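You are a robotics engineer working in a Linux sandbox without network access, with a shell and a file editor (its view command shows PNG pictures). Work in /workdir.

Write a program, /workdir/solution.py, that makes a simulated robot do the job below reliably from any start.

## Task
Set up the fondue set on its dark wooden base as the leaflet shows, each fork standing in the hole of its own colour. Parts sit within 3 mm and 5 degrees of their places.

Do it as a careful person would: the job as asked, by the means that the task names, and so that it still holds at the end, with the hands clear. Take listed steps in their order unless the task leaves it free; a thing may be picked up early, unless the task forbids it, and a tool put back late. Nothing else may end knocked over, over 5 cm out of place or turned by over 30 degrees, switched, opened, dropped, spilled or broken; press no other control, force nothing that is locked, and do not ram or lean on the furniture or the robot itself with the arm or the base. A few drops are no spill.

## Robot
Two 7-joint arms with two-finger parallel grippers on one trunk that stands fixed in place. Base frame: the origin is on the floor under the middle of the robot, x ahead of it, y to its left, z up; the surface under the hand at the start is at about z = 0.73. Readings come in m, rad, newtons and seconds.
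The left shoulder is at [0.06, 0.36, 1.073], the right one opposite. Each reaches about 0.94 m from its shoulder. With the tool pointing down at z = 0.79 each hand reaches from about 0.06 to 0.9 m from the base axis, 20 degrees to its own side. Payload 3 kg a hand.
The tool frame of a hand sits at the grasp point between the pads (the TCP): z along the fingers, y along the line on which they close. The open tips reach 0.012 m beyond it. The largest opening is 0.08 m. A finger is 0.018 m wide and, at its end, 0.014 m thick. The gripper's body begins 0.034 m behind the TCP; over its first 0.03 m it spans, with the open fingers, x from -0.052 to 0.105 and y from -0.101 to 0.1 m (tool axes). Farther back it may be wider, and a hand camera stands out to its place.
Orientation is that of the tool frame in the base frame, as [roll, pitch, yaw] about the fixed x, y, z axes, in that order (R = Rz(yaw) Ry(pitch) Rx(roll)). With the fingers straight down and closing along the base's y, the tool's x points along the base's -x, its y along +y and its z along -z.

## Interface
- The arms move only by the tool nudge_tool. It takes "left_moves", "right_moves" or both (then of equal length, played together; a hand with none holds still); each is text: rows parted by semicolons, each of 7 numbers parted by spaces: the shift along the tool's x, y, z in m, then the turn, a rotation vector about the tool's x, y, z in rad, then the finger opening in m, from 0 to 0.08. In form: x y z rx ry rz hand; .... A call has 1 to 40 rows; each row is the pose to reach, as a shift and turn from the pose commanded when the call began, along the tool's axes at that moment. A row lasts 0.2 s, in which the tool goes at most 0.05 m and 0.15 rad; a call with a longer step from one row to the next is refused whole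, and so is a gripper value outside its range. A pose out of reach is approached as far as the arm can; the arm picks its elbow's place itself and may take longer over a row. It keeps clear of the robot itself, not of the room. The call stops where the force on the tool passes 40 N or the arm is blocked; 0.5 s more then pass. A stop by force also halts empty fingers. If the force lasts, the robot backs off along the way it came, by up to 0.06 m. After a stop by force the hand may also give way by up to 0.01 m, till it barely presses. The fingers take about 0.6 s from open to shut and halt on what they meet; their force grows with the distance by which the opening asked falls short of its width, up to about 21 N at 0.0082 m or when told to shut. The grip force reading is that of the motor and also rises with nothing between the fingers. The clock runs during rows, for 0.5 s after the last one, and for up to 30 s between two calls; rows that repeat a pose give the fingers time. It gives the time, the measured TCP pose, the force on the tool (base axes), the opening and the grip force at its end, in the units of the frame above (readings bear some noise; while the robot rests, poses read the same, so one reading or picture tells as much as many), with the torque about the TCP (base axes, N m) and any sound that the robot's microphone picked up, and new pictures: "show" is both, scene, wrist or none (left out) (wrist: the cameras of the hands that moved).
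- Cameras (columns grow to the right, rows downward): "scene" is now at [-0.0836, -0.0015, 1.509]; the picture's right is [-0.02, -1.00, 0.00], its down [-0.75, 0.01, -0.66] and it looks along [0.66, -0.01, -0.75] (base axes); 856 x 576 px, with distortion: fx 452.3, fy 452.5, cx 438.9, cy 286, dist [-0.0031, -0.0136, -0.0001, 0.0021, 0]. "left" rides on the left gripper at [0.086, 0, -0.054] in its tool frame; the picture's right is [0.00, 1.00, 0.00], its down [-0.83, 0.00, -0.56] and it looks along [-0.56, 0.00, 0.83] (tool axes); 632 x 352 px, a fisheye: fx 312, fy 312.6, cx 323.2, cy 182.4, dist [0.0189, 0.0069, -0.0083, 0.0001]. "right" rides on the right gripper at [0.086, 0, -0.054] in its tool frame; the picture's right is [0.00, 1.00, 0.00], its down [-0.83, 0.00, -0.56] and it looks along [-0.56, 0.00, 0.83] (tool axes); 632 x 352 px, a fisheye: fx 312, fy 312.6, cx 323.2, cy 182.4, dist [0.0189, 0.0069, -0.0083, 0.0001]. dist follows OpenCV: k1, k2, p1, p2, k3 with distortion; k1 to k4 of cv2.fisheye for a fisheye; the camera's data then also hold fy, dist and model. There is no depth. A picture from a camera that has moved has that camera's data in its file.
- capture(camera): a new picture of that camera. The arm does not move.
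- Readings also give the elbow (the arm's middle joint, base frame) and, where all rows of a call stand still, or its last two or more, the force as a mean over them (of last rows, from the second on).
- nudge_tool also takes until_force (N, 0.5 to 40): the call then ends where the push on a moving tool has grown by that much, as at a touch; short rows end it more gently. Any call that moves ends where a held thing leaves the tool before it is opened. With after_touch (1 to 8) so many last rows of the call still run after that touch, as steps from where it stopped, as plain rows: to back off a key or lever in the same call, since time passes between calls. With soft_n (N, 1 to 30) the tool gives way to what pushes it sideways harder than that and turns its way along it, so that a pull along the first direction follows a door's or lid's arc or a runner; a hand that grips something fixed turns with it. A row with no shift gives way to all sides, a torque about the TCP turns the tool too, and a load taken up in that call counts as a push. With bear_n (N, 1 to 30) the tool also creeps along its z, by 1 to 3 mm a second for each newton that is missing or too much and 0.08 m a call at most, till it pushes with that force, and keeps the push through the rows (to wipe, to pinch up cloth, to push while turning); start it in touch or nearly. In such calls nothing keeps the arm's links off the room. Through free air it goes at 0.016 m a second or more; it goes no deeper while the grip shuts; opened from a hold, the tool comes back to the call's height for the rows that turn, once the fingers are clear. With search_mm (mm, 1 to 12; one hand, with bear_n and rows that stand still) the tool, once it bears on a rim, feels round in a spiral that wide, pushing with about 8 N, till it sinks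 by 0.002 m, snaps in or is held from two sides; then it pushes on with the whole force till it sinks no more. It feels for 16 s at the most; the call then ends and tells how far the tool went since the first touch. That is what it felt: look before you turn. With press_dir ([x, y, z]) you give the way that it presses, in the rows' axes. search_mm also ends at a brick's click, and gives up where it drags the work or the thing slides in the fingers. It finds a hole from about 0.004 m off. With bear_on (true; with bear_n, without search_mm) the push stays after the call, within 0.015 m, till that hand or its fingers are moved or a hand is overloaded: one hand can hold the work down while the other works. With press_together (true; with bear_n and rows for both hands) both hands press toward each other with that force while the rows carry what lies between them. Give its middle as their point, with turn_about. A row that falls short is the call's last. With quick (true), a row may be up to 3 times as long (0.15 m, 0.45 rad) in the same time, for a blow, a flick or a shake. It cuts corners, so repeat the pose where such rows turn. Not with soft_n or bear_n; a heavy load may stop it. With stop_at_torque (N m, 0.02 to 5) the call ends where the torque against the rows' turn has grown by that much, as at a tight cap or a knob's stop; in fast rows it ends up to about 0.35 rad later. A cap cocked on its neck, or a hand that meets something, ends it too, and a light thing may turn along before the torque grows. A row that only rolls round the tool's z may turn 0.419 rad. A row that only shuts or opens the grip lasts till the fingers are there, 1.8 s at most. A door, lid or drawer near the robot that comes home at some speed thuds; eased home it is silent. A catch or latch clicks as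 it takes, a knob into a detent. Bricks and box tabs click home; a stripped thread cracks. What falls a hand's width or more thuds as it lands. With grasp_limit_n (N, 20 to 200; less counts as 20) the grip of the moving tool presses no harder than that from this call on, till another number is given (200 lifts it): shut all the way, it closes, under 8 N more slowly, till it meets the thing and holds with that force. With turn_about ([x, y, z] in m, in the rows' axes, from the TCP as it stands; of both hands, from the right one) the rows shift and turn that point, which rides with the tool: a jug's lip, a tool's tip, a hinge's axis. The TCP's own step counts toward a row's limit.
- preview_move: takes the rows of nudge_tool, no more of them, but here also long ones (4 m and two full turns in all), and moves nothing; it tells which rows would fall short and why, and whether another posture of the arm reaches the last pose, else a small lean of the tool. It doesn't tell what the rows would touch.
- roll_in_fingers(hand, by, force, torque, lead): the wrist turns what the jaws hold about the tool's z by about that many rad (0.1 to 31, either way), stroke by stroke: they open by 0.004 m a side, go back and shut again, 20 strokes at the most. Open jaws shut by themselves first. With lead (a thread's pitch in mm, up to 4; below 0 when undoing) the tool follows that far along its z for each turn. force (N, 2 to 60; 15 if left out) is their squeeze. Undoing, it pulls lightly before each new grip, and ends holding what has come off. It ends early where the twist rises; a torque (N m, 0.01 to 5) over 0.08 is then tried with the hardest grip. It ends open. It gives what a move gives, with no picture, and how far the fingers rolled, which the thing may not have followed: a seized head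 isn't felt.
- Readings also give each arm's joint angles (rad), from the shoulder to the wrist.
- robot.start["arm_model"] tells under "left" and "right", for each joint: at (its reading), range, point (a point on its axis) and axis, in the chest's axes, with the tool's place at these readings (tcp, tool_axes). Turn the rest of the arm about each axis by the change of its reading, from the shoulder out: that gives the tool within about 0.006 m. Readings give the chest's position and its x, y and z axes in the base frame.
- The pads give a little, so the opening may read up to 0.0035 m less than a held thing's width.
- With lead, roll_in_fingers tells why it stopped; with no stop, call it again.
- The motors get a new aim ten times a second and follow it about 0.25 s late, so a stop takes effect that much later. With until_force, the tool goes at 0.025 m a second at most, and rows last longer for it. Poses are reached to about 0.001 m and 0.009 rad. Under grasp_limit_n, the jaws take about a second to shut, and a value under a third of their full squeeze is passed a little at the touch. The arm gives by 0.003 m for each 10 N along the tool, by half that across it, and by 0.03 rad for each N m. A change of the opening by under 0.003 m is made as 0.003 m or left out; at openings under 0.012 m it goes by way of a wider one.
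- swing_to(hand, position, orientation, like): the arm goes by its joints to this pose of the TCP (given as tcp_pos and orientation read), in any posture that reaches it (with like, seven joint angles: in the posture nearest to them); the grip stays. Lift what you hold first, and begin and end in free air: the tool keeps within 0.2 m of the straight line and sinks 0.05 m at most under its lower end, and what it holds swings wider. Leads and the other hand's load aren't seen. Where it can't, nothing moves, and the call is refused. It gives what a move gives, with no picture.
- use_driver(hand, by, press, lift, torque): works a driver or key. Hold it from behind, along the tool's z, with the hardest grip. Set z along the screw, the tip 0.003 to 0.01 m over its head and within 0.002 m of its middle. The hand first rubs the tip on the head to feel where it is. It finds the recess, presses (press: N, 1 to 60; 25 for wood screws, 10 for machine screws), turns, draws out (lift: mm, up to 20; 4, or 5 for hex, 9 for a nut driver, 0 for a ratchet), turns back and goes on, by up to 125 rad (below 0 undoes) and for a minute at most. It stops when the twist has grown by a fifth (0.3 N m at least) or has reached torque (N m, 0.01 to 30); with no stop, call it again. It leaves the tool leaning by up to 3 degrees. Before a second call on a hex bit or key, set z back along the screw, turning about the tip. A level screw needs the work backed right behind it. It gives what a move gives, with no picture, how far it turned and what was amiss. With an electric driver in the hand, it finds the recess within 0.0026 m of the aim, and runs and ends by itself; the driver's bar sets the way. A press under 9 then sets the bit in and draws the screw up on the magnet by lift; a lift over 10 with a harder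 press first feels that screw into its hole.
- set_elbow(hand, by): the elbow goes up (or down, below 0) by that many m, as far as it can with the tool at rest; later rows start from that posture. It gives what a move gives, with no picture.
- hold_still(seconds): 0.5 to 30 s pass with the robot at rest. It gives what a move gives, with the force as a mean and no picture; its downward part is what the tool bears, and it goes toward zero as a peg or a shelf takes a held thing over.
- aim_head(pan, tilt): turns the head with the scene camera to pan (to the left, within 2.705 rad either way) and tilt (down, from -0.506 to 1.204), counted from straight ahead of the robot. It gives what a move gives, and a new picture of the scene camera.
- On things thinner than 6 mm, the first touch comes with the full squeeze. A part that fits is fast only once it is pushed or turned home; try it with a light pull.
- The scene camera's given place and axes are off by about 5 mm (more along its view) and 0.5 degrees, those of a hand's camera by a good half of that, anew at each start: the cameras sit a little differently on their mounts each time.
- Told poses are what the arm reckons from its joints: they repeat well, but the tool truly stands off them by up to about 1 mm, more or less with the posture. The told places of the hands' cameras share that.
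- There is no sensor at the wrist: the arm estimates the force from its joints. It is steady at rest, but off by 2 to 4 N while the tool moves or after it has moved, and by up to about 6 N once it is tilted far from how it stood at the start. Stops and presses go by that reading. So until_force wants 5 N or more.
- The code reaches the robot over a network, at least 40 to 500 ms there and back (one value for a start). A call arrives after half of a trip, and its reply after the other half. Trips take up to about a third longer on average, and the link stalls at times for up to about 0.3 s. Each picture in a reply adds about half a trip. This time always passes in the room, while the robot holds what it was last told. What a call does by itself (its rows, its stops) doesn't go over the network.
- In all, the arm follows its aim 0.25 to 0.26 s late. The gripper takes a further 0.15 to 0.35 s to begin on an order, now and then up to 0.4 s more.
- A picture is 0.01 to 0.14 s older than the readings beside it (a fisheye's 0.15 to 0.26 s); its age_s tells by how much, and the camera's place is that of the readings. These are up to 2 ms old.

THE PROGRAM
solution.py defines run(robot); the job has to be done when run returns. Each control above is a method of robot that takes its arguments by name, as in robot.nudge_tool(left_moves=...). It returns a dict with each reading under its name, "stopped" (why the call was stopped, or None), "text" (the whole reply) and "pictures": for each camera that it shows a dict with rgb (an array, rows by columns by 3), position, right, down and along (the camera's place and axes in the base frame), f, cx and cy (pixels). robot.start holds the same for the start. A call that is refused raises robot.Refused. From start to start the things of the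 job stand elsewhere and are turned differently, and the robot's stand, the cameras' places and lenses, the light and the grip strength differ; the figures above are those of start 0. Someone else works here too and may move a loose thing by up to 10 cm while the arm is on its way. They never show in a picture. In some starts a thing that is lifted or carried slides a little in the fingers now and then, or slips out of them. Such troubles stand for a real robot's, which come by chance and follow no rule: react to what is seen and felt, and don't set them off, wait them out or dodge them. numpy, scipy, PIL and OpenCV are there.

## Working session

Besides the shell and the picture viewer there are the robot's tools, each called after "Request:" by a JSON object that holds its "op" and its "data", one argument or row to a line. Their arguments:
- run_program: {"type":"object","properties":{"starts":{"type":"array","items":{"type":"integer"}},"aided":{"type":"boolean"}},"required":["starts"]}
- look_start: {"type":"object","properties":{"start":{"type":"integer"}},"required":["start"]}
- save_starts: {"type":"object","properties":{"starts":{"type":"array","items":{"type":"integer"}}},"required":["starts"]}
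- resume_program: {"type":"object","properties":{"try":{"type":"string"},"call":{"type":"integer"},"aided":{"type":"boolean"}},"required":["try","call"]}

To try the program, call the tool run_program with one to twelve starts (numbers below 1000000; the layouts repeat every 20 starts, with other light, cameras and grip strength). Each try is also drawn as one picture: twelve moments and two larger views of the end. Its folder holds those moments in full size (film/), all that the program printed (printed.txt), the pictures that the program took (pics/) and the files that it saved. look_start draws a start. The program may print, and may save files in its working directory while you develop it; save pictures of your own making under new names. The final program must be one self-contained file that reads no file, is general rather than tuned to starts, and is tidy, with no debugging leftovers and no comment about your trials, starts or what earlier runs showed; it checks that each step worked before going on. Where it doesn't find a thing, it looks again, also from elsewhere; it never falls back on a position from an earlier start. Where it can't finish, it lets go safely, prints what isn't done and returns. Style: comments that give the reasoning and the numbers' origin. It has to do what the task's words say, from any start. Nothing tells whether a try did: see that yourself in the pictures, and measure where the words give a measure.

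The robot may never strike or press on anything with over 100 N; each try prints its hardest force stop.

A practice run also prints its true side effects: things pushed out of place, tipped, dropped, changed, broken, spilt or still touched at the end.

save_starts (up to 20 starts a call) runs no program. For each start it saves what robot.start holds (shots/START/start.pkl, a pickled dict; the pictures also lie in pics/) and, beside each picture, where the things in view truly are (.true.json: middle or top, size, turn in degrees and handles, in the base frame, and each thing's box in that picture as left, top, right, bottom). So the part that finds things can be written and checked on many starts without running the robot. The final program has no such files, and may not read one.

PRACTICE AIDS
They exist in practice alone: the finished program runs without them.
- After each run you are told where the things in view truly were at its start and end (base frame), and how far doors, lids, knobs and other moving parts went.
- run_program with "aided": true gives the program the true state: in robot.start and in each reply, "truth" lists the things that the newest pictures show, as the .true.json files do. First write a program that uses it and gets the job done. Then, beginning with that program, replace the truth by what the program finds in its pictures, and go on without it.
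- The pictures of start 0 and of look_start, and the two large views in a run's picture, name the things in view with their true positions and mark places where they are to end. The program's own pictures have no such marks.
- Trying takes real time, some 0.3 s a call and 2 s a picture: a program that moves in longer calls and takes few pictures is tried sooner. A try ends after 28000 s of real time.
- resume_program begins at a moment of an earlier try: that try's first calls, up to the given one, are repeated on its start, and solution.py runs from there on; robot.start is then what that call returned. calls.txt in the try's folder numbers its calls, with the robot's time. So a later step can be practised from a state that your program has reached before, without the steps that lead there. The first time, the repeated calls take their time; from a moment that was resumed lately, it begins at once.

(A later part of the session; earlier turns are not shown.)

```bash
cd /workdir && ls -la . src dev runs && cat src/10_core.py
```

```text
.:
total 80
drwxr-xr-x  8 agent agent  4096 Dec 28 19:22 .
drwxr-xr-x 22 root  root   4096 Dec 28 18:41 ..
drwxr-xr-x  2 agent agent  4096 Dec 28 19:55 dev
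drwxr-xr-x  2 agent agent  4096 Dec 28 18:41 pics
drwxr-xr-x  8 agent agent  4096 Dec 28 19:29 runs
drwxr-xr-x 22 agent agent  4096 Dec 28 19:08 shots
-rw-r--r--  1 agent agent 37852 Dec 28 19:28 solution.py
drwxr-xr-x  2 agent agent  4096 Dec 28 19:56 src
drwxr-xr-x  3 agent agent  4096 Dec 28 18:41 start0
-rw-r--r--  1 agent agent   921 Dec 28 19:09 tools_truth.py

dev:
total 60
drwxr-xr-x 2 agent agent 4096 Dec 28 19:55 .
drwxr-xr-x 8 agent agent 4096 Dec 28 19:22 ..
-rw-r--r-- 1 agent agent 7381 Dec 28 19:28 aided1.py
-rw-r--r-- 1 agent agent 2230 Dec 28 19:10 cam.py
-rw-r--r-- 1 agent agent 1881 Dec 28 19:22 geo_base.py
-rw-r--r-- 1 agent agent 2895 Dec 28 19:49 geo_fingers.py
-rw-r--r-- 1 agent agent 2759 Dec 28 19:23 geo_parts.py
-rw-r--r-- 1 agent agent 1244 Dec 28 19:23 geo_view.py
-rw-r--r-- 1 agent agent 3446 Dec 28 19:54 lib.py
-rw-r--r-- 1 agent agent 1559 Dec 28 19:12 lib0.py
-rw-r--r-- 1 agent agent  533 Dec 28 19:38 logmont.py
-rw-r--r-- 1 agent agent  567 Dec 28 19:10 mont.py
-rw-r--r-- 1 agent agent 1753 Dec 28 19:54 t_outl.py
-rw-r--r-- 1 agent agent 2474 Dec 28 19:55 t_pot.py

runs:
total 32
drwxr-xr-x 8 agent agent 4096 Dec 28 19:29 .
drwxr-xr-x 8 agent agent 4096 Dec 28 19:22 ..
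drwxr-xr-x 3 agent agent 4096 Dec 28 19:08 002_start1
drwxr-xr-x 4 agent agent 4096 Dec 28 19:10 003_start4
drwxr-xr-x 4 agent agent 4096 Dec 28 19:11 004_start24
drwxr-xr-x 4 agent agent 4096 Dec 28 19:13 005_start24
drwxr-xr-x 4 agent agent 4096 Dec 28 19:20 006_start0
drwxr-xr-x 4 agent agent 4096 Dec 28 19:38 007_start0

src:
total 56
drwxr-xr-x 2 agent agent  4096 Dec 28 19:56 .
drwxr-xr-x 8 agent agent  4096 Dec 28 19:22 ..
-rw-r--r-- 1 agent agent 19086 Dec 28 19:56 10_core.py
-rw-r--r-- 1 agent agent 12723 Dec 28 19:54 20_space.py
-rw-r--r-- 1 agent agent 10537 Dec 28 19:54 30_kit.py
import copy
import itertools

import cv2
import numpy as np
from scipy.optimize import least_squares, linear_sum_assignment
from scipy.spatial.transform import Rotation

X, Y, Z = np.eye(3)


# ---------------------------------------------------------------------------------------------
# Poses
# ---------------------------------------------------------------------------------------------

def unit(v):
    v = np.asarray(v, float)
    return v / (np.linalg.norm(v, axis=-1, keepdims=True) + 1e-12)


def rot(vector):
    """Rotation matrix of a rotation vector."""
    return cv2.Rodrigues(np.asarray(vector, float))[0]


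def rotvec(matrix):
    return Rotation.from_matrix(matrix).as_rotvec()


def wrap(angle, period=2 * np.pi):
    return (angle + period / 2) % period - period / 2


def heading(angle):
    return np.array([np.cos(angle), np.sin(angle), 0.0])


def swing(a, b):
    """The smallest rotation that takes direction a to direction b."""
    axis = np.cross(a, b)
    return rot(unit(axis) * np.arctan2(np.linalg.norm(axis), np.dot(a, b)))


class Pose:
    """A rigid placement: `a @ b` chains two, `a(points)` carries points into a's parent frame."""

    def __init__(self, p=(0, 0, 0), R=None):
        self.p = np.array(p, float)
        self.R = np.eye(3) if R is None else np.array(R, float)

    def __matmul__(self, other):
        return Pose(self.p + self.R @ other.p, self.R @ other.R)

    def __call__(self, points):
        return np.asarray(points, float) @ self.R.T + self.p

    def inv(self):
        return Pose(-self.R.T @ self.p, self.R.T)

    def shifted(self, by):
        return Pose(self.p + by, self.R)

    def stepped(self, x):
        """Shifted by x[:3] and turned about its own origin by x[3:], both in its own axes."""
        return self @ Pose(x[:3], rot(x[3:6]))

    def toward(self, other, share):
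        return Pose(self.p + share * (other.p - self.p),
                    self.R @ rot(share * rotvec(self.R.T @ other.R)))

    @property
    def axis(self):
        return self.R[:, 2]

    @property
    def tilt(self):
        return np.arccos(np.clip(self.R[2, 2], -1, 1))

    @property
    def yaw(self):
        level = swing(self.axis, Z) @ self.R
        return np.arctan2(level[1, 0], level[0, 0])


def upright(p, yaw=0.0):
    return Pose(p, rot(yaw * Z))


def carried(points, p, R):
    """Points (n, 3) placed at each of many poses (p, R)."""
    turned = np.matmul(points.astype(np.float32), np.swapaxes(R, -1, -2).astype(np.float32))
    return turned + p[..., None, :].astype(np.float32)


def grid(*spans):
    """All points of a grid about zero; each span is (half of its length, step)."""
    ticks = [np.arange(-round(half / step), round(half / step) + 1) * step for half, step in spans]
    return np.stack(np.meshgrid(*ticks, indexing="ij"), -1)


def ring_points(radius, z, count, at=(0, 0)):
    angles = (np.arange(count) + 0.5) * 2 * np.pi / count
    return np.column_stack([at[0] + radius * np.cos(angles), at[1] + radius * np.sin(angles),
                            np.full(count, z)])


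class Solid:
    """A body made of tubes about its z axis (inner radius, outer radius, bottom, top) and of
    boxes (low corner, high corner)."""

    def __init__(self, tubes=(), boxes=()):
        self.tubes = np.array(tubes, float).reshape(-1, 4)
        self.boxes = np.array(boxes, float).reshape(-1, 2, 3)

    def points(self, gap):
        """Points on its faces, at most `gap` apart."""
        def ticks(a, b):
            return np.linspace(a, b, int(np.ceil((b - a) / gap)) + 1)

        found = []
        for inner, outer, z0, z1 in self.tubes:
            levels = [(r, z) for r in ticks(inner, outer) for z in (z0, z1)]
            levels += [(r, z) for r in (inner, outer) if r for z in ticks(z0, z1)[1:-1]]
            found += [ring_points(r, z, int(2 * np.pi * r / gap) + 1) for r, z in levels]
        for box, flat in itertools.product(self.boxes, range(3)):
            spans = [box[:, i] if i == flat else ticks(*box[:, i]) for i in range(3)]
            found.append(np.stack(np.meshgrid(*spans), -1).reshape(-1, 3))
        return np.concatenate(found)

    def hides(self, points, eye, skin=0.0005):
        """Whether the lines from `points` to `eye` pass deeper than `skin` through the body."""
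        p = points[:, None]
        d = eye - p + 1e-12
        a, b = (self.boxes[:, 0] + skin - p) / d, (self.boxes[:, 1] - skin - p) / d
        in_box = np.maximum(np.minimum(a, b).max(-1), 0) < np.minimum(np.maximum(a, b).min(-1), 1)
        inner, outer, z0, z1 = self.tubes.T
        a, b = (z0 + skin - p[..., 2]) / d[..., 2], (z1 - skin - p[..., 2]) / d[..., 2]
        enter, leave = np.maximum(np.minimum(a, b), 0), np.minimum(np.maximum(a, b), 1)
        closest = -np.sum(p[..., :2] * d[..., :2], -1) / np.sum(d[..., :2] ** 2, -1)
        first, last, least = (np.hypot(p[..., 0] + t * d[..., 0], p[..., 1] + t * d[..., 1])
                              for t in (enter, leave, np.clip(closest, enter, leave)))
        in_tube = (enter < leave) & (least < outer - skin) & (np.maximum(first, last) > inner + skin)
        return in_box.any(1) | in_tube.any(1)


# ---------------------------------------------------------------------------------------------
# Pictures, and fitting models to their edges
# ---------------------------------------------------------------------------------------------

class View:
    """A picture with its lens, its camera's pose (axes: right, down, along) and the placed
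    solids that may stand in the line of sight."""

    def __init__(self, picture):
        self.rgb = np.asarray(picture["rgb"], np.float32)
        self.smooth = cv2.GaussianBlur(self.rgb, (0, 0), 0.7)
        self.focal = np.array([picture["f"], picture.get("fy", picture["f"])], float)
        self.centre = np.array([picture["cx"], picture["cy"]], float)
        self.dist = np.array(picture.get("dist", np.zeros(5)), float)
        self.fisheye = picture.get("model") == "fisheye"
        axes = np.column_stack([picture["right"], picture["down"], picture["along"]])
        u, _, vt = np.linalg.svd(axes)
        self.pose = Pose(picture["position"], u @ vt)
        self.tool = None
        self.screens = []

    def behind(self, screens):
        view = copy.copy(self)
        view.screens = self.screens + screens
        return view

    def project(self, points):
        local = (np.asarray(points) - self.pose.p) @ self.pose.R
        x, y, z = local[..., 0], local[..., 1], local[..., 2]
        k = self.dist
        if self.fisheye:
            r = np.hypot(x, y) + 1e-12
            t = np.minimum(np.arctan2(r, z), 1.6)
            t2 = t * t
            s = t * (1 + t2 * (k[0] + t2 * (k[1] + t2 * (k[2] + t2 * k[3])))) / r
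            u, v = x * s, y * s
        else:
            z = np.maximum(z, 1e-3)
            x, y = x / z, y / z
            r2 = np.minimum(x * x + y * y, 2.5)
            s = 1 + r2 * (k[0] + r2 * (k[1] + r2 * k[4]))
            u = x * s + 2 * k[2] * x * y + k[3] * (r2 + 2 * x * x)
            v = y * s + k[2] * (r2 + 2 * y * y) + 2 * k[3] * x * y
        return np.stack([u, v], -1) * self.focal + self.centre

    def read(self, pixels):
        """The colours at these pixel positions, interpolated."""
        flat = np.asarray(pixels, np.float32).reshape(-1, 2)
        padded = np.zeros(((len(flat) // 1024 + 1) * 1024, 2), np.float32)
        padded[:len(flat)] = flat
        out = cv2.remap(self.smooth, padded.reshape(-1, 1024, 2), None, cv2.INTER_LINEAR,
                        borderMode=cv2.BORDER_REPLICATE)
        return out.reshape(-1, 3)[:len(flat)].reshape(np.shape(pixels)[:-1] + (3,))

    def frames(self, pixels):
        """Which pixels lie in the picture; a fisheye's corners are black from 1.1 f on."""
        size = np.array(self.rgb.shape[1::-1])
        inside = np.all((pixels > 3) & (pixels < size - 4), -1)
        if self.fisheye:
            inside &= np.linalg.norm(pixels - self.centre, axis=-1) < 1.1 * self.focal[0]
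        return inside

    def sees(self, points):
        seen = self.frames(self.project(points))
        for pose, solid in self.screens:
            inverse = pose.inv()
            seen[seen] = ~solid.hides(inverse(points[seen]), inverse(self.pose.p))
        return seen

    def colours(self, points):
        """The colours of those points that are in sight."""
        return self.read(self.project(points[self.sees(points)]))


# An edge's contrast is the colour weighting that rises from its inner side to its outer side.
ANY = np.zeros(3)
DARK_INSIDE = np.ones(3) / np.sqrt(3)
BRIGHT_INSIDE = -DARK_INSIDE


class Edges:
    """Sample points on a model's edges, each with its tangent, outward direction and contrast."""

    FIELDS = ("points", "tangents", "outward", "contrast")

    def __init__(self, points, tangents, outward, contrast=ANY):
        self.points = np.asarray(points, float)
        self.tangents, self.outward, self.contrast = (
            np.broadcast_to(a, self.points.shape) for a in (tangents, outward, contrast))

    @staticmethod
    def join(pieces):
        return Edges(*(np.concatenate([getattr(piece, name) for piece in pieces])
                       for name in Edges.FIELDS))

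    def only(self, keep):
        return Edges(*(getattr(self, name)[keep] for name in self.FIELDS))

    def placed(self, pose):
        return Edges(pose(self.points), self.tangents @ pose.R.T, self.outward @ pose.R.T,
                     self.contrast)


def circle(radius, z, contrast=ANY, count=48, at=(0, 0)):
    outward = ring_points(1, 0, count)
    return Edges(ring_points(radius, z, count, at), np.cross(Z, outward), outward, contrast)


def line(a, b, outward, contrast=ANY, count=12):
    a, b = np.array(a, float), np.array(b, float)
    return Edges(np.linspace(a, b, count), unit(b - a), outward, contrast)


def flanks(radius, z0, z1, eye, contrast=ANY, count=12):
    """The two outlines of a cylinder about the z axis, as seen from the point `eye`."""
    bearing = np.arctan2(eye[1], eye[0])
    spread = np.arccos(min(radius / max(np.hypot(eye[0], eye[1]), 1e-6), 1.0))
    sides = [heading(bearing + sign * spread) for sign in (1, -1)]
    return Edges.join([line(radius * s + z0 * Z, radius * s + z1 * Z, s, contrast,
                            count if spread > 0.3 else 0) for s in sides])


def rim(radius, z, wall, face, eye, contrast=ANY, crease=None, count=48):
    """Where a round wall (1: it faces outward, -1: inward) meets a flat face (1: up, -1: down).

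    Where just one of the two is seen, the rim stands against the background with `contrast`;
    where both are, it is a crease, which counts only if its contrast (from face to wall) is given.
    """
    ring = circle(radius, z, count=count)
    sight = eye - ring.points
    wall_seen, face_seen = wall * np.sum(ring.outward * sight, 1) > 0, face * sight[:, 2] > 0
    both = (wall_seen & face_seen)[:, None]
    edges = Edges(ring.points, ring.tangents, wall * ring.outward + np.where(both, -face, face) * Z,
                  np.where(both, ANY if crease is None else crease, contrast))
    return edges.only((wall_seen != face_seen) | (both[:, 0] & (crease is not None)))


def box_outline(low, high, eye, contrast=ANY, gap=0.004, rounding=0.0):
    """The edges of a box that stand against the background; they may be rounded."""
    low, high, axes = np.add(low, rounding), np.subtract(high, rounding), np.eye(3)
    pieces = []
    for i, j, k in ((0, 1, 2), (1, 2, 0), (2, 0, 1)):
        for sj, sk in itertools.product((-1, 1), repeat=2):
            corner = sj * axes[j] + sk * axes[k]
            middle = (low + high + corner * (high - low)) / 2
            if (sj * (eye - middle)[j] > 0) != (sk * (eye - middle)[k] > 0):
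                outward = unit(np.cross(axes[i], eye - middle))
                outward *= np.sign(outward @ corner)
                middle, half = middle + rounding * outward, (high - low)[i] / 2
                pieces.append(line(middle - half * axes[i], middle + half * axes[i], outward,
                                   contrast, int(2 * half / gap) + 1))
    return Edges.join(pieces)


def edges_in_sight(view, outline, pose):
    """The model's edges that the view can see at this pose (in the model's frame), their
    normals in the picture, and their share of all the edges that face the camera."""
    edges = outline(pose.inv()(view.pose.p))
    seen = view.sees(pose(edges.points))
    edges = edges.only(seen)
    placed = edges.placed(pose)
    pixels = view.project(placed.points)
    along = unit(view.project(placed.points + 1e-4 * placed.tangents) - pixels)
    normals = np.column_stack([along[:, 1], -along[:, 0]])
    out = view.project(placed.points + 1e-4 * placed.outward) - pixels
    normals *= np.where(np.sum(normals * out, 1) < 0, -1, 1)[:, None]
    return edges, normals, seen.sum() / max(len(seen), 1)


def edge_rise(inner, outer, contrast):
    """The step between the colours on an edge's two sides (..., 3), and the same as a share of
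    their brightness. That makes an edge in the shade count like one in the light; the 25 grey
    levels added keep the grain of dark areas from counting."""
    step = outer - inner
    rise = np.where(contrast.any(-1), np.einsum("...c,...c", step, contrast),
                    np.sqrt(np.einsum("...c,...c", step, step)))
    return rise, rise / ((outer + inner) @ np.full(3, 1 / 6) + 25)


def score_edges(view, pixels, normals, contrast, gap):
    """From 0 to 1, how well sets of edge points (..., n, 2) lie within `gap` pixels of edges."""
    _, strength = edge_rise(view.read(pixels - gap * normals), view.read(pixels + gap * normals),
                            contrast)
    found = np.tanh(np.maximum(strength, 0) / 0.4) * view.frames(pixels)
    return found.sum(-1) / max(len(normals), 1)


def match_edges(view, pixels, normals, contrast, reach):
    """Looks for each edge point up to `reach` pixels along its normal. Gives the pixels found
    and a weight from 0 (nothing there) to 1 (a clear edge)."""
    along = np.column_stack([-normals[:, 1], normals[:, 0]])
    steps = np.arange(-np.ceil(reach) - 1.5, np.ceil(reach) + 1.6, 0.5)
    probes = pixels[:, None] + steps[None, :, None] * normals[:, None]
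    profile = np.mean([view.read(probes + s * along[:, None]) for s in (-1, 0, 1)], 0)
    rise, strength = edge_rise(profile[:, :-4], profile[:, 4:], contrast[:, None])
    steps, left, mid, right = steps[3:-3], rise[:, :-2], rise[:, 1:-1], rise[:, 2:]
    peaks = np.where((mid >= left) & (mid > right), np.maximum(strength[:, 1:-1], 0), 0)
    best = np.argmax(np.sqrt(peaks) * np.exp(-0.5 * (steps / reach) ** 2), 1)
    rows = np.arange(len(pixels))
    a, b, c = left[rows, best], mid[rows, best], right[rows, best]
    offset = steps[best] + 0.5 * np.clip(0.5 * (a - c) / (a - 2 * b + c - 1e-9), -0.5, 0.5)
    return pixels + offset[:, None] * normals, np.clip((peaks[rows, best] - 0.04) / 0.12, 0, 1)


class Fit:
    """A fitted pose, the share of its visible edges that were found in place (support), and
    the share that was visible."""

    def __init__(self, pose, support, in_view):
        self.pose, self.support, self.in_view = pose, support, in_view


class Guess:
    """A pose and how far it may be off: three shifts and three turns (0 for what is known), in
    the axes and about the origin of `frame`, which is the pose itself if left out."""

    def __init__(self, pose, sigma, frame=None):
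        self.frame = frame or pose
        self.relative = self.frame.inv() @ pose
        self.sigma = np.asarray(sigma, float)
        self.free = np.flatnonzero(self.sigma)

    def at(self, x):
        return self.frame.stepped(x) @ self.relative

    def oddness(self, x):
        return np.sum((x[..., self.free] / self.sigma[self.free]) ** 2, -1)


def refine(views, outline, guess, x=None, reaches=(4, 2.5, 2, 1.5)):
    """Moves a model from guess.at(x) until its edges lie on those of the pictures.

    outline(eye) gives the model's edges in its own frame for a camera at `eye` in that frame.
    """
    x = np.zeros(6) if x is None else x.copy()
    free, sigma = guess.free, guess.sigma[guess.free]
    for reach in reaches:
        pose, matches, weights, shares = guess.at(x), [], [], []
        for view in views:
            edges, normals, share = edges_in_sight(view, outline, pose)
            found, weight = match_edges(view, view.project(pose(edges.points)), normals,
                                        edges.contrast, reach)
            matches.append((view, edges.points, found, normals))
            weights.append(weight)
            shares.append(share)

        def misses(x):
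            pose = guess.at(x)
            return np.concatenate([np.sum((view.project(pose(points)) - found) * normals, 1)
                                   for view, points, found, normals in matches])

        weight, miss = np.concatenate(weights), misses(x)
        slopes = np.column_stack([(misses(x + 1e-5 * np.eye(6)[i]) - miss) / 1e-5 for i in free])
        step = np.zeros(len(free))
        for scale in (reach / 2, reach / 3, reach / 4, reach / 4):
            # Neighbouring points share their errors, so each counts as good to one pixel only.
            w = weight / (1 + ((miss + slopes @ step) / scale) ** 2) ** 2
            step = -np.linalg.solve(slopes.T @ (w[:, None] * slopes) + np.diag(sigma ** -2.0),
                                    slopes.T @ (w * miss) + x[free] / sigma ** 2)
        x[free] += step
    support = np.sum(weight * (np.abs(misses(x)) < 1.0)) / max(len(weight), 1)
    return Fit(guess.at(x), support, max(shares))


def search(views, outline, guess):
    """Like refine, for a guess that may be many pixels off: a population of poses drawn from
    it is bred toward the first view's edges, and its best is refined beside the guess itself."""
    view, random, count, kept = views[0], np.random.default_rng(0), 500, 40
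    best = np.zeros((1, 6))
    for round_, gap in enumerate((4, 4, 3, 3, 2, 2, 1.5, 1.5)):
        edges, normals, _ = edges_in_sight(view, outline, guess.at(best[0] * (round_ > 3)))
        some = slice(None, None, len(normals) // 100 + 1)
        if round_:
            a, b, c = best[random.integers(len(best), size=(3, count))]
            x = a + random.random((count, 1)) * (b - c) * 0.7
            x += random.normal(size=x.shape) * guess.sigma * 0.15 * 0.7 ** round_
        else:
            x = random.normal(size=(3 * count, 6)) * guess.sigma
        x = np.concatenate([best, x])
        points = carried(guess.relative(edges.points[some]), x[:, :3],
                         Rotation.from_rotvec(x[:, 3:]).as_matrix())
        scores = score_edges(view, view.project(guess.frame(points)), normals[some],
                             edges.contrast[some], gap) - 0.003 * guess.oddness(x)
        best = x[np.argsort(-scores)[:kept]]
    fits = [refine(views, outline, guess, x) for x in (None, best[0])]
    return max(fits, key=lambda fit: fit.support * min(fit.in_view / 0.3, 1))
```

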